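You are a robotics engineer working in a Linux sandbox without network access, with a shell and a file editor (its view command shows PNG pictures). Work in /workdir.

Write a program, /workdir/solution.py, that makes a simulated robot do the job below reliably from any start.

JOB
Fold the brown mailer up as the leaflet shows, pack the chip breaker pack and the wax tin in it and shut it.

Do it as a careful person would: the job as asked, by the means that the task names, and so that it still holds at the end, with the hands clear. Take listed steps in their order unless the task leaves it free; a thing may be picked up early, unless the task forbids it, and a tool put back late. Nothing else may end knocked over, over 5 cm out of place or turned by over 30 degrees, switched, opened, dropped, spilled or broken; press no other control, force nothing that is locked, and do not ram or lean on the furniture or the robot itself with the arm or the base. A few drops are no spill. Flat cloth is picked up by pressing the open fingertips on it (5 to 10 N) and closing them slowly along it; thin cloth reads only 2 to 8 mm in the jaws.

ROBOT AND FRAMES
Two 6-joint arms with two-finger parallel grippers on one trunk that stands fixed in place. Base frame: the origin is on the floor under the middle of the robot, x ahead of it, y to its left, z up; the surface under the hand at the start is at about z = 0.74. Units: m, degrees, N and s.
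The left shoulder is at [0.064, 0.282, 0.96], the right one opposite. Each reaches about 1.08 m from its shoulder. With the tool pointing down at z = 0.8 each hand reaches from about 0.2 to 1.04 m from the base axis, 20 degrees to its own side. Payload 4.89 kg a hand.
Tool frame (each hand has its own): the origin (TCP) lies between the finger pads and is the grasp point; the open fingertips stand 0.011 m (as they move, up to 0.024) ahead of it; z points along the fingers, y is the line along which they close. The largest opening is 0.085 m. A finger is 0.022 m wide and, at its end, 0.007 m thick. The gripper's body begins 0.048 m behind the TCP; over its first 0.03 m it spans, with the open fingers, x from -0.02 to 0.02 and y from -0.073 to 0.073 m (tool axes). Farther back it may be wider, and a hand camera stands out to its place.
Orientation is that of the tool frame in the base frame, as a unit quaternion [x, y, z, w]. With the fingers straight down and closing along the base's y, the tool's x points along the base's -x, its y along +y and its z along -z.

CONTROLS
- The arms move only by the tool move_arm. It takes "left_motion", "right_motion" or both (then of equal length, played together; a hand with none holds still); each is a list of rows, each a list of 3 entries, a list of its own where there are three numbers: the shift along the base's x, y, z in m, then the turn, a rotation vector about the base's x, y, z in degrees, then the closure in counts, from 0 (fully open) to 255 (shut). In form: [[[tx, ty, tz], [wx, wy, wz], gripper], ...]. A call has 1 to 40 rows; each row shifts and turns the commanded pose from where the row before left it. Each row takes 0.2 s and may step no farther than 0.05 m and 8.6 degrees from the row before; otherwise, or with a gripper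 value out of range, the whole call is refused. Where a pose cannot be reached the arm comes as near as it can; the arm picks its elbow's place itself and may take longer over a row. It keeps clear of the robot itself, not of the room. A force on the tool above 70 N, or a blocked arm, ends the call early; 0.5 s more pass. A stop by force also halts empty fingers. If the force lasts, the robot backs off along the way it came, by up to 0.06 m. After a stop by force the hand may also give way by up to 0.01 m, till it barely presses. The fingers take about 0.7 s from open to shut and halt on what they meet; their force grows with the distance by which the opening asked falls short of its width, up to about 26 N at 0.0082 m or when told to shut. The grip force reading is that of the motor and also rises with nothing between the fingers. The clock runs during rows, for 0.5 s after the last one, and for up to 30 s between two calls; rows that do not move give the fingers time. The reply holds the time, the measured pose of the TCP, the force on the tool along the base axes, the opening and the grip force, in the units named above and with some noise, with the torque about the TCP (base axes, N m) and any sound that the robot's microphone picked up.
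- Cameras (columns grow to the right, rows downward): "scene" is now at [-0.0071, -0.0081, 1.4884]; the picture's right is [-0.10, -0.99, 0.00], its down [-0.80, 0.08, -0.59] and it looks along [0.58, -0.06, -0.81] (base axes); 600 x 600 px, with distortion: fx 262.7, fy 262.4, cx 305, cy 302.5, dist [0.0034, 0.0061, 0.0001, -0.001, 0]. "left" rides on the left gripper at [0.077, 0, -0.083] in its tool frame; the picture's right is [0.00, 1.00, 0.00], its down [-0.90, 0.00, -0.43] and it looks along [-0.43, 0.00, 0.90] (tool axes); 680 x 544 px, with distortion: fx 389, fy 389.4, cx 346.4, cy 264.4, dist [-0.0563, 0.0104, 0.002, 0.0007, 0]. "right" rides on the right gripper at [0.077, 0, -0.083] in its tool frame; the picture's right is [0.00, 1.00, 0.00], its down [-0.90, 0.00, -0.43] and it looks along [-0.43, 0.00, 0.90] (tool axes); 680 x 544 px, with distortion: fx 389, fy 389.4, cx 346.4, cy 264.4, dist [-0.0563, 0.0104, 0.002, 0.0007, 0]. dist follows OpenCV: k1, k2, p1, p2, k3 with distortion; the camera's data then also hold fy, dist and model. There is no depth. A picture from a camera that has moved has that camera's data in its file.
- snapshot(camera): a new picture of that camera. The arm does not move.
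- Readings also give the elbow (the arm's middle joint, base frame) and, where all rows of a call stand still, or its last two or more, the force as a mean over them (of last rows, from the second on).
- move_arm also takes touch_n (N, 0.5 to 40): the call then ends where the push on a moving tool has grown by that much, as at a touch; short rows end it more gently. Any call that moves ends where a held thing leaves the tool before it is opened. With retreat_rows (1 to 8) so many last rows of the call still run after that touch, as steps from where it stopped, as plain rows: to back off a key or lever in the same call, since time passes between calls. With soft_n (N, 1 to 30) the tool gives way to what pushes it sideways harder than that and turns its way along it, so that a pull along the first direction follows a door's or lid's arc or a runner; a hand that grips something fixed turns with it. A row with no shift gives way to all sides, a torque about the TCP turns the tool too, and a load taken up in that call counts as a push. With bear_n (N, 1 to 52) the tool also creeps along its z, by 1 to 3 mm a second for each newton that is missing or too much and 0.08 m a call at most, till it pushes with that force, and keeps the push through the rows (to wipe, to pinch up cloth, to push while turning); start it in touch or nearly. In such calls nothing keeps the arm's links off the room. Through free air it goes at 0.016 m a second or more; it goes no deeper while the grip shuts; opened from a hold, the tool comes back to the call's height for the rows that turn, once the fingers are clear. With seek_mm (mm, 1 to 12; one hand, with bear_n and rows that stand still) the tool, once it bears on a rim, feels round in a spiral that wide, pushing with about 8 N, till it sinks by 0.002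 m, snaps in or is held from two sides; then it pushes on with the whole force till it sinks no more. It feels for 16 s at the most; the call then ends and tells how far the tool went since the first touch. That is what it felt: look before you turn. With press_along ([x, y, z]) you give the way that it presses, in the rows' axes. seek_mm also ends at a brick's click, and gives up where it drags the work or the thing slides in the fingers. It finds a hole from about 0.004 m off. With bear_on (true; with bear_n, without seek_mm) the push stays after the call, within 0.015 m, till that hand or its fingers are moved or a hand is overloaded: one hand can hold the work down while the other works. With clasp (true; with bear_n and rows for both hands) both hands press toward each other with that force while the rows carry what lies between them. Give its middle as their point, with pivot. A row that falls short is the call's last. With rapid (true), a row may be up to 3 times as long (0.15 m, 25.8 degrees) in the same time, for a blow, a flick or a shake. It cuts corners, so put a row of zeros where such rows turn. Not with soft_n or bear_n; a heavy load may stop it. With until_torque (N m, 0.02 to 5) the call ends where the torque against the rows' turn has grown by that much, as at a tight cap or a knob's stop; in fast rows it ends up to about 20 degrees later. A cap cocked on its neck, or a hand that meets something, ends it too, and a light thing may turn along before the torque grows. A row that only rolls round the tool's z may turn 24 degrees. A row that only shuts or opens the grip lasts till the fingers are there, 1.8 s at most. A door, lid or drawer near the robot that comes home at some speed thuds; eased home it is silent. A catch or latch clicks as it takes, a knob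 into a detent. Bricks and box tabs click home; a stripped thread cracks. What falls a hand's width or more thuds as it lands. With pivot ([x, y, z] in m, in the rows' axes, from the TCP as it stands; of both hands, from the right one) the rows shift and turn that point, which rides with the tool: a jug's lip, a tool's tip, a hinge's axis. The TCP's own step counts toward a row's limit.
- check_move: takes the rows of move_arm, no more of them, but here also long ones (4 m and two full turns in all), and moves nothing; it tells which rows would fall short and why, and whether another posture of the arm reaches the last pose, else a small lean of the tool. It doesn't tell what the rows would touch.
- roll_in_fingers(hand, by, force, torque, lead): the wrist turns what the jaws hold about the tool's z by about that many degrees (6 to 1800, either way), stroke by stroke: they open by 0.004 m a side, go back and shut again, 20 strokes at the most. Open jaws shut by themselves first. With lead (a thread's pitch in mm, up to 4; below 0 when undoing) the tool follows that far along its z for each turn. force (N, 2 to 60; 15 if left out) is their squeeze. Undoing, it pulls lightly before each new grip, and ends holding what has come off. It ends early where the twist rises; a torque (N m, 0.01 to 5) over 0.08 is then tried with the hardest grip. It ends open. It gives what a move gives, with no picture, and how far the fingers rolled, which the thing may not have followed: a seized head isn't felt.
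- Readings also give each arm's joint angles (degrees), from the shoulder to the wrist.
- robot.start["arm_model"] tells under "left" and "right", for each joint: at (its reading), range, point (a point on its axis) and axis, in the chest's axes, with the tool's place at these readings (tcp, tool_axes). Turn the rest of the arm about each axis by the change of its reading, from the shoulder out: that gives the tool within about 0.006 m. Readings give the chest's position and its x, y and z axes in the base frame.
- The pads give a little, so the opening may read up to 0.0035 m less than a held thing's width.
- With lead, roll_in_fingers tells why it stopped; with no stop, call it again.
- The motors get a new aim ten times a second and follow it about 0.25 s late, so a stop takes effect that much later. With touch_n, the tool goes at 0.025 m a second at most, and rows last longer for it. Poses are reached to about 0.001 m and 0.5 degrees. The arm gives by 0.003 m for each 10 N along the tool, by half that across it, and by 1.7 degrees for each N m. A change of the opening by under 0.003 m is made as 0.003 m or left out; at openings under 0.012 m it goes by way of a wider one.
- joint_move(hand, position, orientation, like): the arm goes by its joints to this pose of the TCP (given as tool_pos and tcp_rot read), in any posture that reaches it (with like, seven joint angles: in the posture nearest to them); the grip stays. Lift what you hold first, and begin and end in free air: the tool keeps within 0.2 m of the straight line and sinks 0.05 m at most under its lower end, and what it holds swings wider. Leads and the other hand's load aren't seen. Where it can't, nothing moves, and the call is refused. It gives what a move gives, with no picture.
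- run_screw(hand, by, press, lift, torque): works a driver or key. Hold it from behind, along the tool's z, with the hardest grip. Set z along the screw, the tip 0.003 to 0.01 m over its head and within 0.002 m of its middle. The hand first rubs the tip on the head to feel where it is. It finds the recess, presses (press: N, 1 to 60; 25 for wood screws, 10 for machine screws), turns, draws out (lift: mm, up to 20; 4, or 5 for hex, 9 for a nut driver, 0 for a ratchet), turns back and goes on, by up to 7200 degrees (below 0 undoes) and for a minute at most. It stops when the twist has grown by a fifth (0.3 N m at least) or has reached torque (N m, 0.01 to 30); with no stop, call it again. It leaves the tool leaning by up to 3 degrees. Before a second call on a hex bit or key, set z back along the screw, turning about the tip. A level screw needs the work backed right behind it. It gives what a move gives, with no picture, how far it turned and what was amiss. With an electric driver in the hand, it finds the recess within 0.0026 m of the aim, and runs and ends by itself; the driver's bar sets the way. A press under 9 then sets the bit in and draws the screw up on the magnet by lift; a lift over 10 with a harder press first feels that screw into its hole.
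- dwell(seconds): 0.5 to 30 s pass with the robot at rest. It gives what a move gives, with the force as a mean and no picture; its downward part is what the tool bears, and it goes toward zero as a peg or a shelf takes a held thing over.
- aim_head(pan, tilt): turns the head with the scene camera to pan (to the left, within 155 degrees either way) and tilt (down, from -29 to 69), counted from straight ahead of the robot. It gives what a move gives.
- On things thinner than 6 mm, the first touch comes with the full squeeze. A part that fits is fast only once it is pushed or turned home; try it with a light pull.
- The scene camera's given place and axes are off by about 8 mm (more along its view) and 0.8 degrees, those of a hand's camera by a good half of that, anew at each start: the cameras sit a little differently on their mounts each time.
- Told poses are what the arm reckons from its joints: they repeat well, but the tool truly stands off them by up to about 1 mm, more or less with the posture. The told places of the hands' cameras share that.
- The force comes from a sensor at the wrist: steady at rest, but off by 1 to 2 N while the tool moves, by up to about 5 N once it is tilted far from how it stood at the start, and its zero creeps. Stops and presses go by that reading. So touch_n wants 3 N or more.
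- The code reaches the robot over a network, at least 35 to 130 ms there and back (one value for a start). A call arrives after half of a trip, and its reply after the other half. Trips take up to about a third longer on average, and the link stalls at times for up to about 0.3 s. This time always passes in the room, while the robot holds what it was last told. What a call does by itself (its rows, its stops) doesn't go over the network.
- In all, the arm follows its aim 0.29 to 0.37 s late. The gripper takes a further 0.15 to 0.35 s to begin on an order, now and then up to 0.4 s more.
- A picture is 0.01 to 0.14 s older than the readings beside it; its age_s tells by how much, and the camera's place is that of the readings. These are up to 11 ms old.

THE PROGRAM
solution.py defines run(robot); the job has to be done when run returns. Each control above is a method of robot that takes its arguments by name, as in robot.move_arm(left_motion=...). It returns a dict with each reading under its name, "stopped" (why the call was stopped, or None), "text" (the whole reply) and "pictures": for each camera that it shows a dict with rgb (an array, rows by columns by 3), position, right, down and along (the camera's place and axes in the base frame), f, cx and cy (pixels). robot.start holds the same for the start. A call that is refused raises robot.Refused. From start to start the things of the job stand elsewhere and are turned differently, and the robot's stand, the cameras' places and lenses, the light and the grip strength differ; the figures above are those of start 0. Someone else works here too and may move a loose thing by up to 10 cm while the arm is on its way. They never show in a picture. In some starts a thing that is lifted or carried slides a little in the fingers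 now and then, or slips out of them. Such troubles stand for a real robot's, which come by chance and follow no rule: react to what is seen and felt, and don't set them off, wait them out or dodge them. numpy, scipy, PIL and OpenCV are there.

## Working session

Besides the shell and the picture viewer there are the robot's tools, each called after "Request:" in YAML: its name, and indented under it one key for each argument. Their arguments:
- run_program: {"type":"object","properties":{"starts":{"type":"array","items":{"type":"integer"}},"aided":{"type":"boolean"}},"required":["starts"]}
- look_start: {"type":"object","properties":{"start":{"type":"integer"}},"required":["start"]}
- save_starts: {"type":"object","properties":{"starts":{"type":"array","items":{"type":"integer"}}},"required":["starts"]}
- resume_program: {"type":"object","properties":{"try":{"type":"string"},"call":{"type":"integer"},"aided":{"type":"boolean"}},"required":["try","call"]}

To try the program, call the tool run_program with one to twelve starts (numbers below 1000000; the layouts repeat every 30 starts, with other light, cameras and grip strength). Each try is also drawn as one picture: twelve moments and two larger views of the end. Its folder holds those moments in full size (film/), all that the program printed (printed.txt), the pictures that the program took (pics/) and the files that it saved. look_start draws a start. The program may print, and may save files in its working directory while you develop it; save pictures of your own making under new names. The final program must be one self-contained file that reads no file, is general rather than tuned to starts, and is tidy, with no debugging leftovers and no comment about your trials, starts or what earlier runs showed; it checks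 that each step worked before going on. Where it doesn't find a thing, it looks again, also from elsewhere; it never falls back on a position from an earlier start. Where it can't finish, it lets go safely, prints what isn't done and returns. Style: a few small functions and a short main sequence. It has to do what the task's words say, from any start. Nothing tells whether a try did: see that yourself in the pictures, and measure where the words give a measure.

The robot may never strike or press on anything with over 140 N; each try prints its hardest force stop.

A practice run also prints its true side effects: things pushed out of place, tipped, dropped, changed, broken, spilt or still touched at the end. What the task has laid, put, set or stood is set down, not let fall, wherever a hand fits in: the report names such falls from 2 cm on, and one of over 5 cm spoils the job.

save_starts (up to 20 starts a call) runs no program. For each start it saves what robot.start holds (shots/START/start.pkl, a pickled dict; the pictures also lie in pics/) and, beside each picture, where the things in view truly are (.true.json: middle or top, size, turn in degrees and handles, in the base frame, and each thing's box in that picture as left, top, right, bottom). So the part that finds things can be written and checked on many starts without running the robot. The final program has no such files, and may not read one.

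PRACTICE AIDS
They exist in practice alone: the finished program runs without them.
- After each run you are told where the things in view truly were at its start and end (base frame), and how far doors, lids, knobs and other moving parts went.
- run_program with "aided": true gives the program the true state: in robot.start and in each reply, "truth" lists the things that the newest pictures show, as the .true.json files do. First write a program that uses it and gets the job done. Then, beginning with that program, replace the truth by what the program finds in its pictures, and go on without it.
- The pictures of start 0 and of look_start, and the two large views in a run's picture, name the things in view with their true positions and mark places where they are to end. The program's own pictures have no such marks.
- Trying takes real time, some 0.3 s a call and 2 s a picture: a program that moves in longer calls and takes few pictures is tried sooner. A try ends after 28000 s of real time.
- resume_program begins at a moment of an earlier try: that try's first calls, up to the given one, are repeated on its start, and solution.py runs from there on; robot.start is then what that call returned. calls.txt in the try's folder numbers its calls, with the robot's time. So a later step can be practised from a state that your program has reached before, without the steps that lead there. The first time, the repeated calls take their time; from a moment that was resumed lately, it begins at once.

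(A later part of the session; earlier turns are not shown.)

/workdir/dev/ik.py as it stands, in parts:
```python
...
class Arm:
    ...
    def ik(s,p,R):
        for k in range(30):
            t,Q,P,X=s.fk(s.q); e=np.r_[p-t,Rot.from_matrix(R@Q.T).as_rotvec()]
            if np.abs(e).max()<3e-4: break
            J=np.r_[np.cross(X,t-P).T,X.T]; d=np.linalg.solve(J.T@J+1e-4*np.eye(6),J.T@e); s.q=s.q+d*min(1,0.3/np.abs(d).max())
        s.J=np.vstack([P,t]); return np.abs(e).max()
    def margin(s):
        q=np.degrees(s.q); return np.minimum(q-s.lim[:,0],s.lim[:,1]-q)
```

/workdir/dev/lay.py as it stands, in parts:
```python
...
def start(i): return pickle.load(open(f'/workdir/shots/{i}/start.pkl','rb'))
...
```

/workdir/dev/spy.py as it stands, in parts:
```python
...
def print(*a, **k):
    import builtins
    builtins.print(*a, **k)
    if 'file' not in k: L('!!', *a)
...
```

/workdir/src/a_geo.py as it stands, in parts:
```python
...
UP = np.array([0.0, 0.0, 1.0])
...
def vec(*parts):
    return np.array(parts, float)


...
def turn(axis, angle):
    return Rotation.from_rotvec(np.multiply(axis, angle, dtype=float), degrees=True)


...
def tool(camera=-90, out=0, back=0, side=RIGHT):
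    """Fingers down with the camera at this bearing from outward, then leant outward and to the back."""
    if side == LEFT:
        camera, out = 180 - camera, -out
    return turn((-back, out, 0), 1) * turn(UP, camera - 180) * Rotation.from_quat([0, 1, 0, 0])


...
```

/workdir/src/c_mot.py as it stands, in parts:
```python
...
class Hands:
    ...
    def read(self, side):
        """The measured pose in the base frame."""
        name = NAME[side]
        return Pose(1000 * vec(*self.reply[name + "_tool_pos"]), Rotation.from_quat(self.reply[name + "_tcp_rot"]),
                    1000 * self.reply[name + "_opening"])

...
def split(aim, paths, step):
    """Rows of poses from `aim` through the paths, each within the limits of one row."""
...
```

```bash
cd /workdir; cat src/e_steps.py; cat dev/spy.py dev/b.sh dev/l.sh dev/v.sh
```

```text
# ---------------------------------------------------------------- getting ready

def make_room(bench):
    """Slide the blank, with a hand on each side flap, to where there is room to fold it."""
    for effort in (1, 3, 6):
        *shift, spin = best_place(bench.mailer, bench.find(bench.mailer), bench.shoulders, effort)
        if not (any(shift) or spin):
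            return
        presses = {side: tip((140 * side, 0, 3), tool(-90, 4, 0, side)) for side in NAME}
        bench.move_both({side: [pose.shift(0, 0, 280), pose.shift(0, 0, 40)] for side, pose in presses.items()})
        for side, pose in presses.items():
            press(bench, side, pose, 10)
        shift = bench.mailer.frame()[1].inv().apply([*shift, 0])
        parts = np.linspace(0, 1, int(max(np.linalg.norm(shift) / 8, abs(spin) / 2)) + 2)
        bench.move_both({side: [bench.aimed(side).turned(UP, spin * part).shift(shift * part) for part in parts]
                         for side in NAME})
        bench.move_both({side: [bench.aimed(side).shift(0, 0, height) for height in (14, 120)] for side in NAME})
    bench.find(bench.mailer)


def calibrate(bench):
    """Find how each hand's camera sits on its mount, from three views of the flat blank."""
    mailer, views = bench.mailer, {side: [] for side in NAME}
    for place in (lambda side: tip((190 * side, 20, 226), tool(0, 20, 0, side)),
                  lambda side: tip((170 * side, 60, 160), tool(-140, 10, 10, side)), lookout):
        bench.move_both({side: [place(side)] * 2 for side in NAME})
        for side, name in NAME.items():
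            views[side].append(bench.view(name))
    for side, name in NAME.items():
        bench.mounts[name][:] = 0
        fit(mailer, views[side], PLACE, reaches=(40, 30, 20))
        mount = (bench.mounts[name], vec(4, 4, 5, 0.4, 0.4, 0.4))
        if fit(mailer, views[side], PLACE, [mount], (30, 24, 20, 16, 12, 12, 8, 8, 6, 4, 3, 3)) < 0.6:
            raise Lost("the views of the blank do not agree")


# ---------------------------------------------------------------- holding and prying

def press(bench, side, pose, force):
    """Come down gently on what should lie at `pose`, and bear on it."""
    if bench.move(side, pose.shift(0, 0, 7), touch=10):
        raise Trouble("something is in the way of the fingers")
    bench.zero(side)
    if not bench.push(side, UP, force, 7 + force / 4, slack=force / 7, most=16 + force / 3):
        raise Trouble("there is nothing under the fingers")


def hold(bench, side, pose, *way):
    """Hold the mailer down, coming by way of these offsets, and let the other hand see how it lies."""
    bench.move(side, *(pose.shift(offset) for offset in way))
    bench.exits[side] = [(0, 0, 10), *reversed(way)]
    press(bench, side, pose, 28)
    bench.look(-side)
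    if np.linalg.norm(bench.measured(side).point - pose.point) > 15:
        raise Trouble("the mailer is not where it was")


def hold_floor(bench, side):
    hold(bench, side, against((14 * side, -8, 3), UP, tool(0, 22, 0, side)), (40 * side, 0, 120), (5 * side, 0, 60))


def verify(bench, side, least, expected):
    """Take the hand away, and see that each of these panels stands at `least` degrees or more."""
    bench.withdraw(side)
    bench.look(side, expected)
    for panel, angle in least.items():
        if bench.angle(panel) < angle:
            raise Trouble(f"the {panel} stands at only {bench.angle(panel):.0f} degrees")


def pry(bench, side, edge, outward, rot, radius, force, angle):
    """Push against an edge of the flat blank and lift it by friction, about the crease `radius` away."""
    outward = vec(*outward, 0)
    above = tip(vec(*edge, 7) - 6 * outward, rot)
    bench.move(side, above.shift(0, 0, 70), above.shift(0, 0, 20), above)
    bench.zero(side)
    if not bench.push(side, UP, 4, 5.5, most=10):
        raise Trouble("the fingers did not feel the blank")
    level = bench.aimed(side).shift(0, 0, bench.force(side)[2] / 2.7)
    bench.move(side, level.shift(0, 0, 4), level.shift(25 * outward + 4 * UP), level.shift(25 * outward - 2.5 * UP), step=12)
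    if not bench.push(side, outward, force, 8 + force / 4, stiffness=2.5, slack=0.7):
        raise Trouble("the fingers found no edge")
    seated, radius = bench.aimed(side), radius - force / 4

    def arc(a):
        return seated.shift((radius - min(a / 48, 0.5)) * (outward * cos(a) + UP * sin(a)) - radius * outward)

    bench.move(side, *map(arc, np.linspace(0, angle, 16)[1:]))
    held = bench.force(side) @ (outward * cos(angle) + UP * sin(angle)) > 1.5
    bench.wait(3)
    clear = seated.shift(12 * outward)
    bench.move(side, arc(0.8 * angle).shift(3 * outward), arc(0.55 * angle).shift(12 * outward),
               clear.shift(0, 0, angle * radius / 240), clear.shift(0, 0, 3), step=8)
    if not held:
        raise Trouble("the edge slipped off the fingers")


# ---------------------------------------------------------------- front wall, back wall and ears

def break_back_crease(bench):
    """Bend the blank once along the back wall's crease, so that the lid stands off the table."""
    hold(bench, LEFT, against((25, 88, 3), UP, tool(-90, -30, 10)), (0, 0, 60))
    pry(bench, RIGHT, (32, -112.5), (0, -1), tool(), 166.5, 9, 40)
    bench.mailer.state["back wall"] = 20


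def raise_front_wall(bench):
    def edge(a):
        return tip((32, -63 - 58.5 * cos(a) - 1.5 * sin(a), max(2, 58.5 * sin(a) - 10)), tool())

    def face(a):
        normal = vec(0, -sin(a), -cos(a))
        point = vec(32, -53.5 - 48 * cos(a), 1.5 + 48 * sin(a)) + 1.5 * normal
        return against(point, normal, tool(-90, np.interp(a, (90, 137), (0, 15))))

    hold(bench, LEFT, against((15, 25, 3), UP, tool(-90, -30, 15)), (0, 0, 60))
    if bench.angle("front wall") < 15:
        pry(bench, RIGHT, (32, -112.5), (0, -1), tool(), 58.5, 13, 42)
    else:
        bench.move(RIGHT, edge(0).shift(0, -12, 80), edge(0).shift(0, -12, 2))
    bench.move(RIGHT, *map(edge, range(10, 91, 4)), *map(face, range(97, 139, 4)))
    bench.wait(8)
    bench.move(RIGHT, face(120), face(100), tip((32, -95, 50), tool()), tip((60, -95, 110), tool()), step=10)
    verify(bench, RIGHT, {"front wall": 65}, {"front wall": 80})


def raise_back_wall(bench):
    """Hook the fingers under the raised corner of the right wing and lift."""
    def hook(a):
        rot = (turn((0, 1, 0), np.interp(a, (25, 60), (0, 30)))
               * turn((-0.94, 0.34, 0), np.interp(a, (30, 70), (12, 0))) * tool(-110))
        return tip(vec(102, 54 + 152 * cos(a), 1 + 152 * sin(a)) + rot.apply([-11, 0, min(20, 152 * sin(a) - 4)]), rot)

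    hold(bench, LEFT, against((35, 0, 3), UP, tool(-90, -35, -10)), (0, 0, 110))
    bench.move(RIGHT, hook(6).shift(15, 8, 95), hook(6).shift(4, 12, 60), hook(6).shift(4, 12, 0))
    bench.move(RIGHT, *map(hook, range(6, 94, 3)))
    bench.wait(3)
    bench.move(RIGHT, hook(93).shift(5, 50, -10), hook(93).shift(20, 90, -5), hook(93).shift(50, 110, 60), step=10)
    verify(bench, RIGHT, {"back wall": 35}, {"back wall": 50})


def set_back_wall(bench):
    """Bend the back wall far over, by the lid, so that it stays up."""
    def behind(a):
        lid, reach = a + np.interp(a, (47, 90), (0, 11)), np.interp(a, (70, 100), (157, 142))
        point = vec(20, 54 + 59 * cos(a) + reach * cos(lid),
                    1.5 + 59 * sin(a) + reach * sin(lid) - np.interp(a, (70, 100), (14, 0)))
        normal = vec(0, sin(max(90, a + 14)), -cos(max(90, a + 14)))
        return against(point + 1.5 * normal, normal, tool(-90, 10))

    hold(bench, LEFT, against((-150, -15, 3), UP, tool(-90, -42)), (0, 0, 130), (0, 0, 30))
    bench.move(RIGHT, behind(36).shift(140, -20, 120), behind(36).shift(60, 0, 60), behind(36).shift(0, 5, 40))
    bench.move(RIGHT, *map(behind, range(36, 138, 3)))
    bench.wait(8)
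    bench.move(RIGHT, *map(behind, range(130, 65, -10)), behind(70).shift(0, 0, 50))
    verify(bench, RIGHT, {"back wall": 68}, {"back wall": 80})


def fold_ears(bench, side):
    """Fold the back ear, then the front ear of this side far in; they spring back to upright."""
    def ear(end, a):
        up, inward = vec(0, end * cos(75), sin(75)), vec(0, -end * sin(75), cos(75))
        along, normal = vec(side * cos(a), 0, 0) + inward * sin(a), vec(side * sin(a), 0, 0) - inward * cos(a)
        reach, rot = 38, tool(-90, 15, -5, side)
        if end > 0:
            reach = np.interp(a, (0, 40, 80), (43, 45, 38))
            rot = tool(np.interp(a, (20, 100), (-15, -90)), np.interp(a, (35, 110), (36, 15)),
                       np.interp(a, (0, 60), (0, -12)), side)
        return against(vec(95 * side, 54 * end, 1.5) + 26 * up + reach * along + 1.5 * normal, normal, rot)

    back, front = NAME[side] + " back ear", NAME[side] + " front ear"
    hold_floor(bench, -side)
    for end, panel, way_in, way_out in ((1, back, [(30, 0, 60), (25, 0, 0)], [(15, -10, 0), (15, -30, 55)]),
                                        (-1, front, [(0, -18, 55), (0, -12, 0)], [(15, 0, 0), (15, 0, 70)])):
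        if bench.angle(panel) < 70:
            bench.move(side, *(ear(end, -15).shift(u * side, v, z) for u, v, z in way_in), ear(end, -15))
            bench.move(side, *(ear(end, a) for a in range(-8, 161, 8)))
            bench.wait(8)
            bench.move(side, *(ear(end, a) for a in range(150, 70, -15)),
                       *(ear(end, 75).shift(u * side, v, z) for u, v, z in way_out))
    verify(bench, side, {back: 70, front: 70}, {back: 92, front: 92})


# ---------------------------------------------------------------- side walls

def on_flap(side, outer, top, inner, reach):
    """The point on the outside of the inner wall, `reach` from its crease, for these three crease angles."""
    def along(a):
        return vec(side * cos(a), 0, sin(a))

    end = outer + top + inner
    return (vec(98.3 * side, 0, 1.5) + 59.1 * along(outer) + 6.7 * along(outer + top)
            + reach * along(end) + 1.5 * along(end - 90))


def raise_side(bench, side):
    """Lift the side flap, and bend all three of its creases."""
    def under(outer, top, inner):
        lean = np.interp(outer, (40, 90), (28, 15))
        rot = tool(0, lean, 0, side)
        if outer + top + inner > 90 - lean:
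            return corner(on_flap(side, outer, top, inner, 41), rot)
        pose = corner(on_flap(side, outer, top, inner, 56.4) + rot.apply([0, 0, 15.4]), rot)
        return pose.shift(0, 0, max(0, 1 + 11 * sin(lean) + 24 * cos(lean) - pose.point[2]))

    def crown(outer, top):
        return corner(on_flap(side, outer, top, 28, 9), tool(0, np.interp(outer + top, (40, 90, 140), (28, 15, 0)), 0, side))

    outer, top, inner = (f"{NAME[side]} {part}" for part in ("outer wall", "wall top", "inner wall"))
    hold_floor(bench, -side)
    if bench.angle(outer) + bench.angle(top) + bench.angle(inner) < 15:
        pry(bench, side, (220.5 * side, 0), (side, 0), tool(0, 0, 0, side), 62, 9, 56)
    else:
        bench.move(side, under(0, 0, 10).shift(10 * side, 0, 100))
    angles = [(0, 0, 18), (0, 0, 24), (1, 2, 28), (3, 4, 31), (6, 6, 34), (10, 7, 36)]
    angles += [(a, 8 + a / 30, 35 + a / 7) for a in range(14, 80, 4)]
    bench.move(side, under(0, 0, 10).shift(10 * side, 0, 4), under(0, 0, 10).shift(3 * side, 0, 0),
               *(under(*three) for three in angles))
    bench.wait(1)
    bench.move(side, *(under(a, 4, 30) for a in (75, 60, 45)), crown(32, 0).shift(12 * side, 0, 10), crown(32, 0), step=12)
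    bench.move(side, *(crown(a, a / 20) for a in range(38, 91, 4)))
    bench.move(side, *(crown(90, a) for a in (12, 20, 30, 40, 50, 62)), crown(90, 62).shift(0, 0, -15), step=2)
    bench.wait(6)
    bench.move(side, *(crown(90, 62).shift(u * side, 0, z) for u, z in ((0, 0), (10, 12), (50, 40), (120, 45))), step=15)
    verify(bench, side, {outer: 30}, {outer: 50, top: 30, inner: 50})


def hold_ears(bench, side):
    """Bear on the tips of both ears of this side, which pulls the front and back walls upright."""
    def spread(wall):
        v, z = 54 + 48.8 * cos(wall) - 36 * sin(wall), 1.5 + 48.8 * sin(wall) + 36 * cos(wall)
        return tip((95 * side, 0, z), tool(0, 4, 0, side), 2 * v - 13)

    bench.look(side)
    bench.move(side, spread(70).shift(0, 0, 60), spread(70).shift(0, 0, 12))
    bench.exits[side] = [(0, 0, 70)]
    bench.move(side, spread(70).shift(0, 0, -2), *(spread(a).shift(0, 0, -4) for a in (*range(72, 89, 2), 88)), step=4)
    bench.look(-side, {"front wall": 86, "back wall": 86})


def lock_side(bench, side):
    """Scoop the flap up, roll the inner wall over the ears, and pinch it till its tabs click into the floor."""
    def scoop(u, z, width, lean):
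        middle = vec(u * side, 0, z) - width / 2 * vec(side * cos(lean), 0, -sin(lean))
        return tip(middle, tool(-90, lean, 0, side), width)

    def rolled(a):
        top = np.interp(a, (60, 145, 180), (34, 98, 80))
        u, _, z = on_flap(side, 90, top, a - top, 45)
        low = min(z, np.interp(a, (60, 112), (50, 42)))
        return scoop(100.3, low, np.hypot(100.3 - u * side, z - low), np.degrees(np.arctan2(z - low, 100.3 - u * side)))

    def pinch(u, z, lean=0, width=0):
        return tip((u * side, 0, z), tool(-90, lean, 0, side), width)

    outer, top, inner = (f"{NAME[side]} {part}" for part in ("outer wall", "wall top", "inner wall"))
    if bench.angle(NAME[-side] + " outer wall") < 80:
        hold_ears(bench, -side)
    else:
        hold_floor(bench, -side)
    bench.heard = ""
    bench.move(side, scoop(215, 130, 85, 40), scoop(200, 70, 85, 48), scoop(195, 36, 85, 50))
    bench.move(side, scoop(150, 35, 85, 55), *(scoop(100.3 + 48 * cos(a), 1.5 + 48 * sin(a), 85, 55) for a in range(45, 91, 9)),
               *(scoop(100.3, 50, width, 55) for width in (76, 68, 60, 60)), step=10)
    bench.move(side, *map(rolled, range(60, 151, 10)), pinch(91, 22, -10, 33), pinch(92, 22, -10, 28), step=4)
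    bench.move(side, *[pinch(93, 22.5, -10)] * 4, *(pinch(95 + lean / 5, 22.5, lean) for lean in (-8, -7, -5, -4, -2, 0)))
    bench.move(side, pinch(95, 8.5), step=2)
    bench.move(side, pinch(95, 19.5))
    thickness = bench.measured(side).width
    bench.move(side, pinch(95, 19.5).opened(36 if thickness < 12 else 70))
    bench.move(side, bench.aimed(side).shift(0, 0, 58))
    if 6 < thickness < 12:
        bench.move(side, pinch(95, 75), pinch(95, 75))
        bench.move(side, pinch(95, 64), pinch(95, 51), step=4)
        bench.move(side, pinch(95, 75))
    verify(bench, side, {outer: 82}, {outer: 90, top: 92, inner: 87})
    if not 6 < thickness < 12:
        raise Trouble(f"the {NAME[side]} wall is {thickness:.0f} mm thick")
    bench.mailer.state.update({"front wall": 90, "back wall": 90, NAME[side] + " front ear": 90, NAME[side] + " back ear": 90})


# ---------------------------------------------------------------- packing

def place_of(bench, thing):
    """Where the thing is in the mailer's frame, and how it is turned there (-90 to 90)."""
    yaw = thing.state["yaw"] - bench.mailer.state["yaw"]
< truncated lines 288-357 >
...at(-2, 15, 62))
    bench.move(side, at(-2, 75, 62), at(-35, 100, 62), step=20)
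    seen_inside(bench, side, pack, 3)


def pack_tin(bench):
    tin, side = bench.tin, side_of(bench, bench.tin)

    def at(v, z, width=0):
        return tip((0, v, z), tool(side=side), 54).opened(width)

    bench.look(side)
    pick(bench, side, tin, 54, 5, lambda yaw: -90)
    carry(bench, side, tin, 54, tool(side=side))
    bench.move(side, at(-4, 65), at(-4, 36), step=20)
    bench.move(side, at(-4, 20), touch=4)
    bench.move(side, bench.aimed(side).opened(70))
    bench.move(side, at(-14, 95, 70))
    seen_inside(bench, side, tin, 19)


# ---------------------------------------------------------------- the lid

def fold_wing(bench, side):
    def wing(a):
        along, normal = vec(side * cos(a), -sin(a), 0), vec(side * sin(a), cos(a), 0)
        rot = tool(-90, np.interp(a, (0, 90, 160), (30, 22, 10)), np.interp(a, (0, 90, 160), (12, -12, -25)), side)
        crease = vec(87 * side, 54 - np.interp(a, (0, 20, 150), (0, 7, -7)), 105)
        return against(crease + 40 * along + 1.5 * normal, normal, rot)

    panel = NAME[side] + " wing"
    hold(bench, -side, tip((0, -5, 36), tool(0, 25, -16, -side)), (-20 * side, -50, 130), (0, -8, 50))
    bench.move(side, wing(-20).shift(70 * side, -40, 80), wing(-20).shift(60 * side, 10, 10), wing(0).shift(10 * side, 22, 0))
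    bench.move(side, *map(wing, (*range(0, 100, 9), *range(106, 163, 7))))
    bench.wait(8)
    bench.move(side, *map(wing, range(150, 80, -15)), wing(85).shift(20 * side, 0, 0), wing(85).shift(60 * side, -20, 60))
    verify(bench, side, {panel: 80}, {panel: 96})


def hold_wall(bench):
    """Bear on the outer edge of the left wall with both fingers, clear of the lid's way."""
    bench.look(LEFT)
    hold(bench, LEFT, tip((-103, -8, 60.5), tool(0, 30, 0, LEFT), 60), (-40, 0, 70), (0, 0, 20))


def on_tuck(lid, tuck, reach):
    """The point on the outside of the tuck, `reach` from its crease, with the lid `lid` above shut."""
    def along(a):
        return vec(0, -cos(a), sin(a))

    return vec(0, 54, 60.5) + 104.6 * along(lid) + reach * along(lid - tuck) + 1.5 * along(lid - tuck + 90)


def bend_tuck(bench):
    """Press the tuck over by its top edge; it is to stay springy, as that keeps the lid shut."""
    def edge(a):
        point = on_tuck(np.interp(a, (0, 30), (93, 89)), a, 52.4)
        return tip(point + (0, 3, -np.interp(a, (40, 85), (3, 1))), tool())

    def face(lid, a):
        return corner(on_tuck(lid, a, 38), tool())

    hold_wall(bench)
    bench.move(RIGHT, edge(0).shift(120, -40, 50), edge(0).shift(0, 0, 15), edge(0).shift(0, 0, 6))
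    bench.move(RIGHT, edge(0), step=3)
    bench.move(RIGHT, *map(edge, (*range(5, 60, 5), *range(60, 85, 6))))
    bench.move(RIGHT, face(88, 90), face(82, 92), face(78, 95), step=5)
    bench.wait(3)
    bench.move(RIGHT, face(88, 70), face(88, 40), tip((0, 20, 240), tool()), step=20)
    verify(bench, RIGHT, {"tuck": 35}, {"tuck": 52})


def shut_lid(bench):
    """Straddle the lid and the tuck, pinch the tuck in past the front wall, and push the lid home."""
    def lid_point(lid, back):
        return vec(0, 54, 60.5) + (104.6 - back) * vec(0, -cos(lid), sin(lid)) + 1.5 * vec(0, sin(lid), cos(lid))

    def on_lid(lid, back, lean, width):
        return tip(lid_point(lid, back) - width / 2 * vec(0, cos(lean), sin(lean)), tool(0, 0, -lean), width)

    def wedge(lid, tuck):
        back = np.interp(tuck, (35, 113), (15, 42))
        _, v, z = lid_point(lid, back) - on_tuck(lid, tuck, 36)
        return on_lid(lid, back, np.degrees(np.arctan2(z, v)), np.hypot(v, z))

    hold_wall(bench)
    astride = on_lid(90, 15, 0, 85).shift(0, 12, 0)
    bench.move(RIGHT, astride.shift(0, 0, 95), astride)
    bench.move(RIGHT, *(on_lid(lid, 15, np.interp(lid, (40, 60), (-13, 0)), 85) for lid in range(88, 39, -4)))
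    bench.move(RIGHT, *(wedge(40, tuck) for tuck in (35, 35, 45, 55, 65, 75, 85, 95, 103, 110, 113)), step=3)
    bench.move(RIGHT, *(wedge(lid, 113) for lid in (36, 32, 29, 26, 24)), step=3)
    bench.move(RIGHT, *(on_lid(24, 42, 20, width) for width in (55, 62, 70, 70)))
    bench.move(RIGHT, *(on_lid(lid, np.interp(lid, (10, 24), (30, 42)), np.interp(lid, (10, 24), (5, 20)), 70)
                        for lid in (20, 16, 12, 9, 6, 4, 2, 0, -1.5)), step=3)
    bench.wait(8)
    bench.move(RIGHT, bench.aimed(RIGHT).shift(0, 0, 25), step=5)
    verify(bench, RIGHT, {"lid": 84}, {"lid": 90, "tuck": 90})


# ---------------------------------------------------------------- the job

STEPS = [(make_room,), (calibrate,), (break_back_crease,), (raise_front_wall,), (raise_back_wall,), (set_back_wall,),
         (fold_ears, RIGHT), (fold_ears, LEFT), (raise_side, LEFT), (lock_side, LEFT), (raise_side, RIGHT),
         (lock_side, RIGHT), (pack_breakers,), (pack_tin,), (fold_wing, LEFT), (fold_wing, RIGHT), (bend_tuck,),
         (shut_lid,)]


def attempt(bench, step, *arguments):
    """Do a step; after trouble take the hands away, and try again."""
    for _ in range(4):
        try:
            return step(bench, *arguments)
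        except Trouble as trouble:
            print(f"{step.__name__}: {trouble}")
            lost = isinstance(trouble, Lost)
        finally:
            for side in sorted(NAME, key=lambda side: bool(bench.exits[side])):
                bench.withdraw(side)
        if lost:
            bench.find(bench.mailer)
    raise GiveUp(f"{step.__name__} keeps failing")


def run(robot):
    bench = Bench(robot)
    for number, step in enumerate(STEPS):
        try:
            attempt(bench, *step)
        except (GiveUp, Trouble, robot.Refused) as reason:
            print(f"Stopped: {reason}. Not done:", ", ".join(step.__name__ for step, *_ in STEPS[number:]))
            return
    print("The mailer is folded, packed and shut.")


# ================= development wrapper
import pickle, sys, traceback, time as _time
RESUME = None
FIRST, LAST = 0, 99
np.set_printoptions(precision=1, suppress=True, linewidth=250)
_log, _vlog = open('log.txt', 'w'), open('vlog.txt', 'w')
def L(*a):
    print(*a, file=_log, flush=True); print(*a, file=_vlog, flush=True)
def V(*a): print(*a, file=_vlog, flush=True)
def short(n): return ''.join(w[0].upper() if w in ('left', 'right') else w[:3] for w in n.split())
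def where():
    f = sys._getframe(); out = []
    while f:
        n = f.f_code.co_name
        if n in ('attempt', 'run', 'spy_attempt'): break
        if n not in ('where', 'g', 'send', 'move', 'move_both', 'spy_send', 'spy_look', 'spy_fit', 'note'): out.append(f'{n}:{f.f_lineno}')
        f = f.f_back
    return '>'.join(reversed(out))
class Spy:
    def __init__(s, robot):
        s.r = robot; s.calls = RESUME['calls'] if RESUME else 0; s.start = dict(robot.start); s.Refused = robot.Refused
        s.T = {}; s.now = {}; s.shown = {}; s.t = 0; s.pics = 0
        if RESUME: s.start.update(RESUME['start'])
        s.note(robot.start)
    def note(s, r):
        s.t = r.get('time', s.t); T = r.get('truth') or []
        s.now = {t['name']: t for t in T}
        for n, t in s.now.items():
            if 'now' not in t and 'inside' not in n and n in s.T and 'brace' not in n and 'strip' not in n:
                d = 1000 * (vec(*t['centre']) - s.T[n]['centre'])
                if np.linalg.norm(d) > 12 and not (n == 'brown mailer' and abs(d[2]) > 10): L(f'   MOVED #{s.calls} {n} by', d, 'yaw', t['yaw'] - s.T[n]['yaw'], 'tilt', t.get('tilt'), where())
        s.T.update(s.now)
    def __getattr__(s, name):
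        f = getattr(s.r, name)
        def g(**k):
            r = f(**k); s.calls += 1; s.note(r); s.last = r
            if name == 'snapshot': s.pic = r['pictures'][k['camera']]
            return r
        return g
    def angles(s):
        return {n[13:].replace('lid wing', 'wing').replace('tuck flap', 'tuck'): t['now'] for n, t in s.T.items() if 'now' in t and n.startswith('brown')}
    def pose(s):
        T = s.now
        if 'brown mailer' not in T: return None
        m = T['brown mailer']; loc = {'front wall': (0, -54), 'back wall': (0, 54), 'left outer wall': (-98.3, 0), 'right outer wall': (98.3, 0)}
        P = [((0, 0), m['centre'][:2])] + [(v, T['brown mailer ' + k]['pivot'][:2]) for k, v in loc.items() if 'brown mailer ' + k in T]
        a = np.array([p[0] for p in P]) / 1000; c = np.array([p[1] for p in P]); a0 = a - a.mean(0); c0 = c - c.mean(0); y0 = np.radians(m['yaw']); w = 0.01
        yaw = np.degrees(np.arctan2((a0[:, 0] * c0[:, 1] - a0[:, 1] * c0[:, 0]).sum() + w * np.sin(y0), (a0 * c0).sum() + w * np.cos(y0)))
        return vec(*(c.mean(0) - turn(UP, yaw).apply([*a.mean(0), 0])[:2]) * 1000, yaw)
    def changed(s):
        a = s.angles(); out = ' '.join(f'{short(k)}={v:.0f}' for k, v in sorted(a.items()) if abs(v - s.shown.get(k, 0)) > 1.5)
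        s.shown.update({k: v for k, v in a.items() if abs(v - s.shown.get(k, 0)) > 1.5}); return out
_send, _look, _fit, _attempt, _run, _View = Hands.send, Bench.look, fit, attempt, run, View.__init__
def extra(b): return [l[:400] for l in b.reply['text'].split('\n') if not re.match(r'[\w ,]+: [-\[\d]|heard|\w+ joints allow', l)]
def spy_send(b, rows, touch=None):
    stop = _send(b, rows, touch); s = b.robot; txt = ''
    for side in NAME:
        f = b.force(side)
        if side in rows[0] or np.linalg.norm(f) > 6:
            m = b.measured(side); e = m.point - b.aimed(side).point
            txt += f' {NAME[side][0]} {(m.point + m.rot.apply([0, 0, finger_length(min(m.width, 85))]))} F{f} w{m.width:.1f}'
            er = np.degrees((m.rot * b.aimed(side).rot.inv()).magnitude())
            if not stop and (np.linalg.norm(e) > 4.5 or er > 3) and np.linalg.norm(f) < 6 and side in rows[0]: L(f'   SHORT #{s.calls} {NAME[side]}', e, f'{er:.0f}deg', where())
    heard = re.findall(r"heard:.*", b.reply['text'])
    V(f'#{s.calls} {where()}', re.sub(r'\s+', ' ', txt), s.changed(), *heard)
    if stop: (V if touch and 'held' not in stop else L)(f'   STOP #{s.calls} {stop[:150]}', where())
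    elif extra(b): L('   TEXT', extra(b), where())
    if heard: L(f'   #{s.calls}', *heard, where())
    return stop
def spy_view(v, picture, mount, arms):
    _View(v, picture, mount, arms); v.src = dict(picture={k: x for k, x in picture.items() if k != 'rgb'}, arms=arms, call=SPY.calls); v.img = picture['rgb']
_agree = []
def spy_fit(thing, views, play, mounts=(), reaches=None, **k):
    before = dict(thing.state); a = _fit(thing, views, play, mounts, **({'reaches': reaches} if reaches else {}), **k); _agree.append(round(float(a), 2))
    name = {'mailer': 'brown mailer'}.get(thing.name, thing.name); t = SPY.T.get(name); st = thing.state
    if t and thing.name != 'mailer':
        L(f'   fit {thing.name} #{SPY.calls} err', vec(st['x'], st['y']) - 1000 * vec(*t['centre'][:2]), f"{(st['yaw'] - t['yaw'] + 90) % 180 - 90:.0f} z {1000 * t['centre'][2] - 740:.0f} agree {a:.2f}")
    elif thing.name != 'mailer': L(f'   fit {thing.name} #{SPY.calls} agree {a:.2f}')
    elif mounts or 'lid' not in play:
        p = SPY.pose(); L(f'   fit #{SPY.calls} at', vec(st['x'], st['y'], st['yaw']), 'err', None if p is None else vec(st['x'], st['y'], st['yaw']) - p, f'agree {a:.2f}', *[m for m, _ in mounts])
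    return a
def spy_look(b, side, expected=None, **k):
    before = dict(b.mailer.state); del _agree[:]
    try: return _look(b, side, expected, **k)
    finally:
        st = b.mailer.state; p = SPY.pose(); a = SPY.angles(); e = None
        if p is not None: e = vec(st['x'], st['y'], st['yaw']) - p; e[:2] = turn(UP, -p[2]).apply([*e[:2], 0])[:2]
        L(f'   look {NAME[side][0]} #{SPY.calls} err', e, _agree, ' '.join(f"{short(k)}={st[k]:.0f}({a.get(k, np.nan):.0f})" for k in b.mailer.panels if k in st and (k in (expected or {}) or abs(st[k] - a.get(k, st[k])) > 7)))
        pickle.dump(dict(side=side, before=before, after=dict(st), expected=expected, true=p, angles=a, where=where()), open(f'look_{SPY.calls:03d}.pkl', 'wb'))
_view = Bench.view
def spy_bview(b, camera):
    v = _view(b, camera); cv2.imwrite(f'view_{SPY.calls:03d}.png', np.uint8(v.img)[..., ::-1])
    pickle.dump(dict(v.src, camera=camera, mount=b.mounts[camera].copy(), mailer=dict(b.mailer.state), pack=dict(b.pack.state), tin=dict(b.tin.state), T=SPY.T, shoulders=b.shoulders), open(f'view_{SPY.calls:03d}.pkl', 'wb'))
    return v
def spy_attempt(b, step, *args):
    n = STEPS.index((step, *args))
    if RESUME and n < RESUME['step'] or n < FIRST or n > LAST: return
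    if RESUME and n == RESUME['step']:
        for k in ('mailer', 'pack', 'tin'): getattr(b, k).state.update(RESUME[k])
        for k, m in RESUME['mounts'].items(): b.mounts[k][:] = m
        for side in NAME: b.aim[side] = b.aim[side].opened(RESUME['widths'][side])
    fl = lambda d: {k: float(v) for k, v in d.items()}
    open(f'state_{n:02d}.txt', 'w').write(repr(dict(step=n, calls=SPY.calls, time=SPY.t, mailer=fl(b.mailer.state), pack=fl(b.pack.state), tin=fl(b.tin.state), mounts={k: m.tolist() for k, m in b.mounts.items()},
        widths={side: float(b.aim[side].width) for side in NAME}, start={'arm_model': {k: {'point': [list(map(float, SPY.start['arm_model'][k]['point'][0]))]} for k in NAME.values()}})))
    L(f'== {n} {step.__name__} {args} #{SPY.calls} t={SPY.t:.0f}')
    _attempt(b, step, *args)
def print(*a, **k):
    import builtins
    builtins.print(*a, **k)
    if 'file' not in k: L('!!', *a)
def run(robot):
    global SPY
    SPY = Spy(robot)
    try: _run(SPY)
    except Exception: L(traceback.format_exc())
    L(f'END #{SPY.calls} t={SPY.t:.0f}', ' '.join(f'{short(k)}={v:.0f}' for k, v in sorted(SPY.angles().items())))
Hands.send, Bench.look, fit, attempt, View.__init__, Bench.view = spy_send, spy_look, spy_fit, spy_attempt, spy_view, spy_bview
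#!/bin/bash
# b.sh [LAST] [RUN STEP] : dev build; with RUN STEP prints the call number for resume_program
cd /workdir; cat src/[a-e]_*.py dev/spy.py > solution.py
sed -i "s/^FIRST, LAST = 0, 99/FIRST, LAST = 0, ${1:-99}/" solution.py
if [ -n "$2" ]; then python3 - "$2" "$3" <<'P'
import sys,glob
d=glob.glob(f'/workdir/runs/{sys.argv[1]}*')[0]; t=open(f'{d}/state_{int(sys.argv[2]):02d}.txt').read(); s=open('/workdir/solution.py').read()
open('/workdir/solution.py','w').write(s.replace('RESUME = None','RESUME = '+t)); r=eval(t); print(d,'call',r['calls'],'time',r['time'])
P
fi
python3 -m py_compile solution.py && echo ok
#!/bin/bash
# l.sh RUN FROM [N] : log of a run from step FROM
cd /workdir; for d in runs/$1*; do echo "--- $d"; sed -n "/^== ${2:-0} /,\$p" $d/log.txt | grep -v "TEXT \[\"[a-z]* joints" | sed -E 's/ +/ /g' | cut -c1-${W:-170} | head -${3:-60}; done
#!/bin/bash
# v.sh RUN FROMCALL TOCALL : verbose log
cd /workdir; for d in runs/$1*; do awk -v a=$2 -v b=$3 '/^#/{n=substr($1,2)+0; if(n>=a&&n<=b)print}' $d/vlog.txt | sed -E 's/ +/ /g; s/\[ /[/g; s/^(#[0-9]+) [a-z_]+:/\1 /; s/>(hold_floor|hold|verify|look):[0-9]+//g' | cut -c1-${W:-200}; done
```

```bash
cd /workdir; sed -n 280,362p src/e_steps.py; ls runs | tail -12; ls dev
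```

```text
    bench.mailer.state.update({"front wall": 90, "back wall": 90, NAME[side] + " front ear": 90, NAME[side] + " back ear": 90})


# ---------------------------------------------------------------- packing

def place_of(bench, thing):
    """Where the thing is in the mailer's frame, and how it is turned there (-90 to 90)."""
    yaw = thing.state["yaw"] - bench.mailer.state["yaw"]
    return bench.to_box(Pose(*thing.frame(), 0)).point, (yaw + 90) % 180 - 90


def spot(thing, view, centre, reach):
    """Find the thing near `centre` in a hand's view."""
    if not search(thing, view, centre, reach, range(0, 180, 5)) or fit(thing, [view], PLACE, reaches=(20, 12, 8, 5, 4)) < 0.4:
        raise Trouble(f"the {thing.name} is not where it should be")


def pick(bench, side, thing, width, height, bearing):
    """Grip the thing, which is `width` across, with the fingertips at `height`; `bearing` sets the camera for its turn."""
    def grip():
        point, yaw = place_of(bench, thing)
        return tip((*point[:2], height), tool(bearing(yaw), side=side), width).opened(width + 24)

    bench.move(side, grip().shift(0, -30, 280))
    for above in (150, 60):
        spot(thing, bench.view_from(side, grip().shift(0, 0, above)), thing.point(0, 0, 0), 130)
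    bench.exits[side] = [(0, 0, 100), (0, -30, 260)]
    bench.move(side, grip().shift(0, 0, 30))
    if bench.move(side, grip(), touch=8):
        raise Trouble(f"the fingers came down on the {thing.name}")
    bench.move(side, grip().opened(0))
    bench.move(side, grip().opened(0).shift(0, 0, 15), grip().opened(0).shift(0, 0, 70), step=25)
    still_held(bench, side, thing, width)


def still_held(bench, side, thing, width):
    if abs(bench.measured(side).width - width + 1) > 5:
        raise Trouble(f"the {thing.name} is not in the fingers")


def carry(bench, side, thing, width, rot):
    """Bring the thing round the lid to over the front of the box; gives its offset from the fingertips there."""
    start = bench.aimed(side)
    over = tip((0, -30, 85), rot, width).opened(0)
    bench.move(side, start._replace(point=vec(250 * side, min(start.point[1], 170), over.point[2])),
               over.shift(250 * side, 0, 0), step=30)
    still_held(bench, side, thing, width)
    bench.exits[side] = [(0, -20, 100)]
    bench.move(side, over, step=30)
    still_held(bench, side, thing, width)


def seen_inside(bench, side, thing, height):
    """See that the thing lies in the box at this height."""
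    bench.withdraw(side)
    thing.state["z"] = TABLE + height
    spot(thing, bench.look(side), bench.mailer.point(0, 0, 0), 40)


def side_of(bench, thing):
    thing.state["z"] = TABLE
    bench.find(thing)
    return RIGHT if place_of(bench, thing)[0][0] > 0 else LEFT


def pack_breakers(bench):
    pack, side = bench.pack, side_of(bench, bench.pack)
    rot = tool(0, side=side)

    def at(v, z, width=0):
        return tip((0, v, z), rot, 55).opened(width)

    bench.look(-side)
    hold(bench, -side, tip((-95 * side, -5, 62), tool(-90, 30, 0, -side)), (-20 * side, 0, 100), (0, 0, 20))
    pick(bench, side, pack, 55, 8, lambda yaw: (side * yaw + 120) % 180 - 120)
    carry(bench, side, pack, 55, rot)
    bench.move(side, at(-20, 80), at(-2, 75), at(-2, 15), step=10)
    bench.move(side, at(-2, 15, 62))
    bench.move(side, at(-2, 75, 62), at(-35, 100, 62), step=20)
    seen_inside(bench, side, pack, 3)


def pack_tin(bench):
038_start18
038_start23
038_start28
039_start1
039_start11
039_start28
040_start28
041_start28
042_start0
042_start1
042_start11
043_start10
b.sh
c1.py
clear.py
col.py
dry.py
dry2.py
e1.py
goals.pkl
h2.py
ik.py
l.sh
lay.py
lg.sh
lib0.py
lib1.py
lv.py
mk.sh
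mk2.sh
mont.py
p2.py
p2_ok.py
poses.py
r.py
rect.py
s2.py
s2_ok.py
spy.py
steps.py
summ.py
t1.py
t2.py
t3.py
t4.py
top.py
v.sh
v1.py
v2.py
v3.py
v4.py
vt.py
x1.py
```

```bash
cd /workdir; cat dev/dry2.py dev/v4.py dev/lay.py dev/lv.py; nproc; free -g
```

```text
"offline reach check: dry2.py [layouts] ; poses from dev/goals.pkl, or x,y,yaw given as a:b:c"
import sys,glob,pickle; sys.path[:0]=['/workdir/dev']
for f in sorted(glob.glob('/workdir/src/[a-e]_*.py')): exec(open(f).read())
from lay import truth,start
from ik import Arm
import inspect
class R: 
    def __init__(s,i): s.start=start(i)
class Dry(Bench):
    def read(s,side): return s.aim[side] if hasattr(s,'aim') else Bench.read(s,side)
    def send(s,rows,touch=None):
        f=sys._getframe()
        while f.f_back.f_code.co_name!='attempt': f=f.f_back
        for r in rows: s.aim.update(r); s.rec.append((f'{s.step}',dict(s.aim),f.f_lineno-f.f_code.co_firstlineno))
    def wait(s,t): pass
    def force(s,side): return vec(0,-3,3)+vec(3*side,0,0)
    def push(s,side,normal,force,first,**k): s.move(side,s.aimed(side).shift(-normal*first*.6)); return True
    def view(s,c): return None
    def find(s,t): pass
    def measured(s,side): return s.aimed(side).opened(9.5)
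    def look(s,side,expected=None): s.view_from(side,lookout(side)); s.mailer.state.update(expected or {})
def spot(*a): pass
def still_held(*a): pass
def segd(P,Q):
    f=lambda P:np.vstack([np.linspace(a,b,8) for a,b in zip(P[:-1],P[1:])]); return np.linalg.norm(f(P)[:,None]-f(Q)[None],axis=2).min()
goals=pickle.load(open('/workdir/dev/goals.pkl','rb'))
def record(i,g):
    r=R(i); b=Dry(r); b.rec=[]; T=truth(i); b.mailer.state.update(x=g[0],y=g[1],yaw=g[2])
    for t,n in ((b.pack,'chip breaker pack'),(b.tin,'wax tin')): t.state.update(x=1000*T[n]['centre'][0],y=1000*T[n]['centre'][1],yaw=T[n]['yaw'])
    b.aim={s:b.to_base(lookout(s)) for s in NAME}
    for st in STEPS[2:]:
        b.step=st[0].__name__.replace('raise_','r').replace('_wall','')[:10]+''.join('RL'[a<0] for a in st[1:]); attempt(b,*st)
    return r,b
if __name__=='__main__':
  for a in sys.argv[1:]:
    i,g=(1,[float(x) for x in a.split(':')]) if ':' in a else (int(a),goals[int(a)])
    r,b=record(i,g); arms={s:Arm(r.start,NAME[s]) for s in NAME}; bad={}; last={}
    for step,d,line in b.rec[::2]:
        for s,p in d.items():
            if last.get(s) is p: continue
            last[s]=p; q=arms[s].q.copy(); e=arms[s].ik(p.point/1000,p.rot.as_matrix()); m=arms[s].margin(); k=f'{step}+{line}{NAME[s][0]}'
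            if e>0.002: bad[k+'.far']=min(bad.get(k+'.far',0),-e*1000); arms[s].q=q
            elif m.min()<6: k+=f'.j{m.argmin()}'; bad[k]=min(bad.get(k,99),m.min())
            elif abs(np.sin(arms[s].q[4]))<0.25: k+='.sing'; bad[k]=min(bad.get(k,99),np.degrees(abs(np.sin(arms[s].q[4]))))
        if len(last)==2:
            x=segd(arms[1].J[2:6],arms[-1].J[2:6])*1000
            if x<138: bad[step+'.arms']=min(bad.get(step+'.arms',999),x)
    print(a,np.round(g),' '.join(f'{k}:{v:.0f}' for k,v in bad.items()),flush=True)
import re
src=open('/workdir/dev/vt.py').read(); exec(src)
code=open('/workdir/src/b_vis.py').read(); exec(code[code.index('def best_place'):].replace('return moves[cost.argmin()]','return moves[cost.argmin()],top,free,low,cost.min(),cost[~moves.any(1)][0]'))
ims=[]; res={}
for i in range(30):
    s=start(i); M,P,C=new_things(); mount=np.zeros(6); t0=time.time()
    v=View(s['pictures']['scene'],mount,hulls(s)).balance(vec(560,0)); search(M,v,vec(600,0),500,np.arange(-180,180,6)); v.balance(M.point(0,110,0)); fit(M,[v],dict(x=20,y=20,yaw=5),reaches=(6,4,3))
    sh={k:1000*vec(*s['arm_model'][n]['point'][0]) for k,n in NAME.items()}
    m,top,free,low,c,c0=best_place(M,v,sh,1); im=np.uint8(np.clip(top*110,0,255)); im[free==0,0]=200; im=np.ascontiguousarray(im)
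    q=(M.corners(x=M.state['x']+m[0],y=M.state['y']+m[1],yaw=M.state['yaw']+m[2])[:,:2]-low)/4
    cv2.drawContours(im,cv2.findContours(paint(free.shape,[q[p] for p in M.prisms]),0,1)[0],-1,(0,255,255),1)
    im=np.ascontiguousarray(im.transpose(1,0,2)[::-1,::-1][30:200,15:-15]); cv2.putText(im,str(i),(5,15),0,0.5,(255,255,255),1); ims.append(im)
    res[i]=true_pose(truth(i))+m; print(i,m,res[i].round(),'%.1f>%.1f'%(c0,c),end=' | ' if i%2==0 else '\n')
pickle.dump(res,open('/workdir/dev/goals.pkl','wb'))
cv2.imwrite('v/a.png',np.vstack([np.hstack(ims[k:k+6]) for k in range(0,30,6)])[...,::-1])
import json,pickle,glob,numpy as np
def truth(i):
    T={}
    for f in glob.glob(f'/workdir/shots/{i}/pics/*.true.json'):
        d=json.load(open(f)); d=d['things'] if isinstance(d,dict) else d
        for t in d: T[t['name']]=t
    return T
def start(i): return pickle.load(open(f'/workdir/shots/{i}/start.pkl','rb'))
if __name__=='__main__':
  for i in range(30):
    T=truth(i); m=T['brown mailer']; c=np.array(m['centre']); a=np.radians(m['yaw']); R=np.array([[np.cos(a),np.sin(a)],[-np.sin(a),np.cos(a)]])
    s=start(i); L=lambda p:'(%d,%d)'%tuple(R@(np.array(p[:2])-c[:2])*1000)
    print(i,c[:2],m['yaw'],' '.join(f"{n.split()[-1]}{L(t['centre'])}"+(f"{(t['yaw']-m['yaw']+90)%180-90:.0f}" if 'pack' in n or 'leaf' in n else '') for n,t in T.items() if not n.startswith('brown')),'| L',L(s['left_tool_pos']),s['left_tool_pos'][2],'R',L(s['right_tool_pos']),s['right_tool_pos'][2],s['head pan, tilt'],round(s['pictures']['scene']['f']))
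# helpers to load views saved by the dev wrapper
import sys,time,pickle,glob; sys.path[:0]=['/workdir/dev']
for f in ('a_geo','b_vis'): exec(open(f'/workdir/src/{f}.py').read())
np.set_printoptions(precision=1,suppress=True,linewidth=200)
def new_things():
    return (Thing("mailer",mailer_panels(),3,brown),solid("pack",both_halves([(67.5,-27.5),(67.5,27.5)]),16,navy),solid("tin",[(27*cos(a),27*sin(a)) for a in range(0,360,20)],17,green_rimmed))
def rundir(r): return sorted(glob.glob(f'/workdir/runs/{r}*'),key=len)[0]
def load(run,call):
    d=rundir(run); m=pickle.load(open(f'{d}/view_{call:03d}.pkl','rb')); p=dict(m['picture'],rgb=cv2.imread(f'{d}/view_{call:03d}.png')[...,::-1])
    M,P,C=new_things(); M.state.update(m['mailer']); P.state.update(m['pack']); C.state.update(m['tin'])
    return View(p,m['mount'].copy(),m['arms']).balance(M.point(0,110,0)),M,P,C,m
def draw(thing,view,sc=1,im=None):
    if im is None:
        im=np.uint8(np.clip(view.rgb*110,0,255)); im[view.open==0,2]=120; im=cv2.resize(im,None,fx=sc,fy=sc,interpolation=cv2.INTER_CUBIC)
    px=view.project(thing.corners()); w,n=outline_points(thing,view,px)
    if len(w):
        e=edge_offsets(thing,view,w@px,n,3)
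        for p,x in zip(w@px,e): cv2.circle(im,tuple(np.int32((p+.5)*sc)),1,(0,255,0) if abs(x)<1 else (255,255,0) if abs(x)<2 else (255,0,0),-1)
    return im
def save(*ims,cols=3,name='/workdir/v/a.png'):
    h=max(i.shape[0] for i in ims); w=max(i.shape[1] for i in ims); ims=[cv2.copyMakeBorder(i,0,h-i.shape[0],0,w-i.shape[1],0) for i in ims]; cols=min(cols,len(ims))
    while len(ims)%cols: ims.append(ims[0]*0)
    cv2.imwrite(name,np.vstack([np.hstack(ims[k:k+cols]) for k in range(0,len(ims),cols)])[...,::-1])
2
               total        used        free      shared  buff/cache   available
Mem:               3           0           3           0           0           3
Swap:              0           0           0
```

```bash
cd /workdir; cat dev/ik.py; cat > dev/x2.py <<'E'
import sys,glob,pickle,re; sys.path[:0]=['/workdir/dev']
exec(open('/workdir/src/a_geo.py').read())
from lay import start
from ik import Arm
np.set_printoptions(precision=0,suppress=True,linewidth=200)
s=start(10); print(s['arm_model']['right']['point'], s['arm_model']['right']['tcp'], s['arm_model']['right']['range'])
for l in open('/workdir/runs/043_start10/log.txt').read().split('\n')[1:]:
    if not l: continue
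    h,t=l.split(': ',1); c,o,b,z=map(float,h.split()); out=[]
    for w in t.split():
        y,x=w.split(':')
        if x=='ok': continue
        A=Arm(s,'right'); rot=turn(UP,-90)*tool(c,o,b)
        for xx in np.linspace(.6,float(x[:-1])/1000,8): e=A.ik(vec(xx,float(y),z),rot.as_matrix())
        out.append(f'{y}:{x} q2={np.degrees(A.q[2]):.0f} m{A.margin().min():.0f}')
    print(h,' | '.join(out))
E
python3 dev/x2.py
```

```text
import numpy as np
from scipy.spatial.transform import Rotation as Rot
A=np.array
def rod(ax,a):
    K=A([[0,-ax[2],ax[1]],[ax[2],0,-ax[0]],[-ax[1],ax[0],0]]); return np.eye(3)+np.sin(a)*K+(1-np.cos(a))*K@K
class Arm:
    def __init__(s,st,h):
        m=st['arm_model'][h]; I=[0,1,3,4,5,6]; C=A(st['chest axes']).T; c=A(st['chest position'])
        s.q0=np.radians(A(m['at'])[I]); s.lim=A(m['range'])[I]; s.P=A(m['point'])[I]@C.T+c; s.X=A(m['axis'])[I]@C.T; s.X/=np.linalg.norm(s.X,axis=1)[:,None]
        s.t=C@A(m['tcp'])+c; s.R=C@A(m['tool_axes']).T; s.q=s.q0.copy()
    def fk(s,q):
        R=np.eye(3); t=np.zeros(3); P=[]; X=[]
        for i in range(6):
            P.append(R@s.P[i]+t); X.append(R@s.X[i]); r=rod(s.X[i],q[i]-s.q0[i]); t=R@(s.P[i]-r@s.P[i])+t; R=R@r
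        return R@s.t+t,R@s.R,A(P),A(X)
    def ik(s,p,R):
        for k in range(30):
            t,Q,P,X=s.fk(s.q); e=np.r_[p-t,Rot.from_matrix(R@Q.T).as_rotvec()]
            if np.abs(e).max()<3e-4: break
            J=np.r_[np.cross(X,t-P).T,X.T]; d=np.linalg.solve(J.T@J+1e-4*np.eye(6),J.T@e); s.q=s.q+d*min(1,0.3/np.abs(d).max())
        s.J=np.vstack([P,t]); return np.abs(e).max()
    def margin(s):
        q=np.degrees(s.q); return np.minimum(q-s.lim[:,0],s.lim[:,1]-q)
[[0.06, -0.42, 0.0], [0.0591, -0.282, 0.0], [0.0591, -0.282, 0.0], [0.2058, -0.412, 0.3992], [0.5746, -0.4095, 0.2664], [0.5738, -0.2825, 0.2664], [0.6738, -0.2818, 0.1665]] [0.6738, -0.2817, 0.0244] [[-170.0, 170.0], [-95.0, 112.0], [0.0, 0.0], [2.0, 164.0], [-66.0, 273.0], [-170.0, 170.0], [-175.0, 175.0]]
-90 0 0 0.8 0.05:170B q2=126 m38 | -0.05:170B q2=141 m23 | -0.12:170B q2=151 m13 | -0.2:200B q2=160 m4 | -0.28:280B q2=160 m4 | -0.36:310B q2=160 m4 | -0.44:320B q2=160 m4
0 0 0 0.8 0.05:170B q2=126 m38 | -0.05:170B q2=141 m23 | -0.12:170B q2=151 m13 | -0.2:200B q2=160 m4 | -0.28:280B q2=160 m4 | -0.36:310B q2=160 m4 | -0.44:320B q2=160 m4
-90 0 0 0.9 -0.28:220B q2=153 m11 | -0.36:260B q2=153 m11 | -0.44:240B q2=154 m10
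-90 0 0 1.05 -0.36:190B q2=132 m26 | -0.44:220B q2=132 m32
-90 22 0 0.8 0.05:170B q2=140 m24 | -0.05:170B q2=156 m8 | -0.12:230B q2=160 m4 | -0.2:290B q2=160 m4 | -0.28:310B q2=161 m3 | -0.36:310B q2=160 m4 | -0.44:280B q2=160 m4
-90 22 -12 0.8 0.05:170B q2=142 m22 | -0.05:170B q2=157 m7 | -0.12:280B q2=160 m4 | -0.2:350B q2=160 m4 | -0.28:370B q2=161 m3 | -0.36:370B q2=160 m4 | -0.44:340B q2=160 m4
-90 22 -12 0.86 -0.12:240B q2=161 m3 | -0.2:320B q2=160 m4 | -0.28:340B q2=160 m4 | -0.36:330B q2=159 m5 | -0.44:290B q2=157 m7
-90 15 -25 0.86 -0.12:260B q2=160 m4 | -0.2:360B q2=160 m4 | -0.28:400B q2=161 m3 | -0.36:410B q2=160 m4 | -0.44:390B q2=160 m4
-90 55 0 0.8 0.05:170B q2=151 m13 | -0.05:270B q2=160 m4 | -0.12:310B q2=161 m3 | -0.2:320B q2=160 m4 | -0.28:290B q2=161 m3 | -0.36:250B q2=160 m4 | -0.44:210B q2=155 m9
0 28 0 0.8 0.05:170B q2=144 m20 | -0.05:170B q2=159 m5 | -0.12:260B q2=160 m4 | -0.2:300B q2=161 m3 | -0.28:320B q2=160 m4 | -0.36:300B q2=160 m4 | -0.44:260B q2=160 m4
0 0 -35 0.85 0.05:120B q2=127 m37 | -0.2:350B q2=159 m5 | -0.28:420B q2=160 m4 | -0.36:450B q2=161 m3 | -0.44:460B q2=160 m4
-90 -10 0 0.78 0.05:170B q2=119 m45 | -0.05:170B q2=135 m29 | -0.12:170B q2=145 m19 | -0.2:170B q2=157 m7 | -0.28:250B q2=161 m3 | -0.36:300B q2=161 m3 | -0.44:320B q2=162 m2
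```

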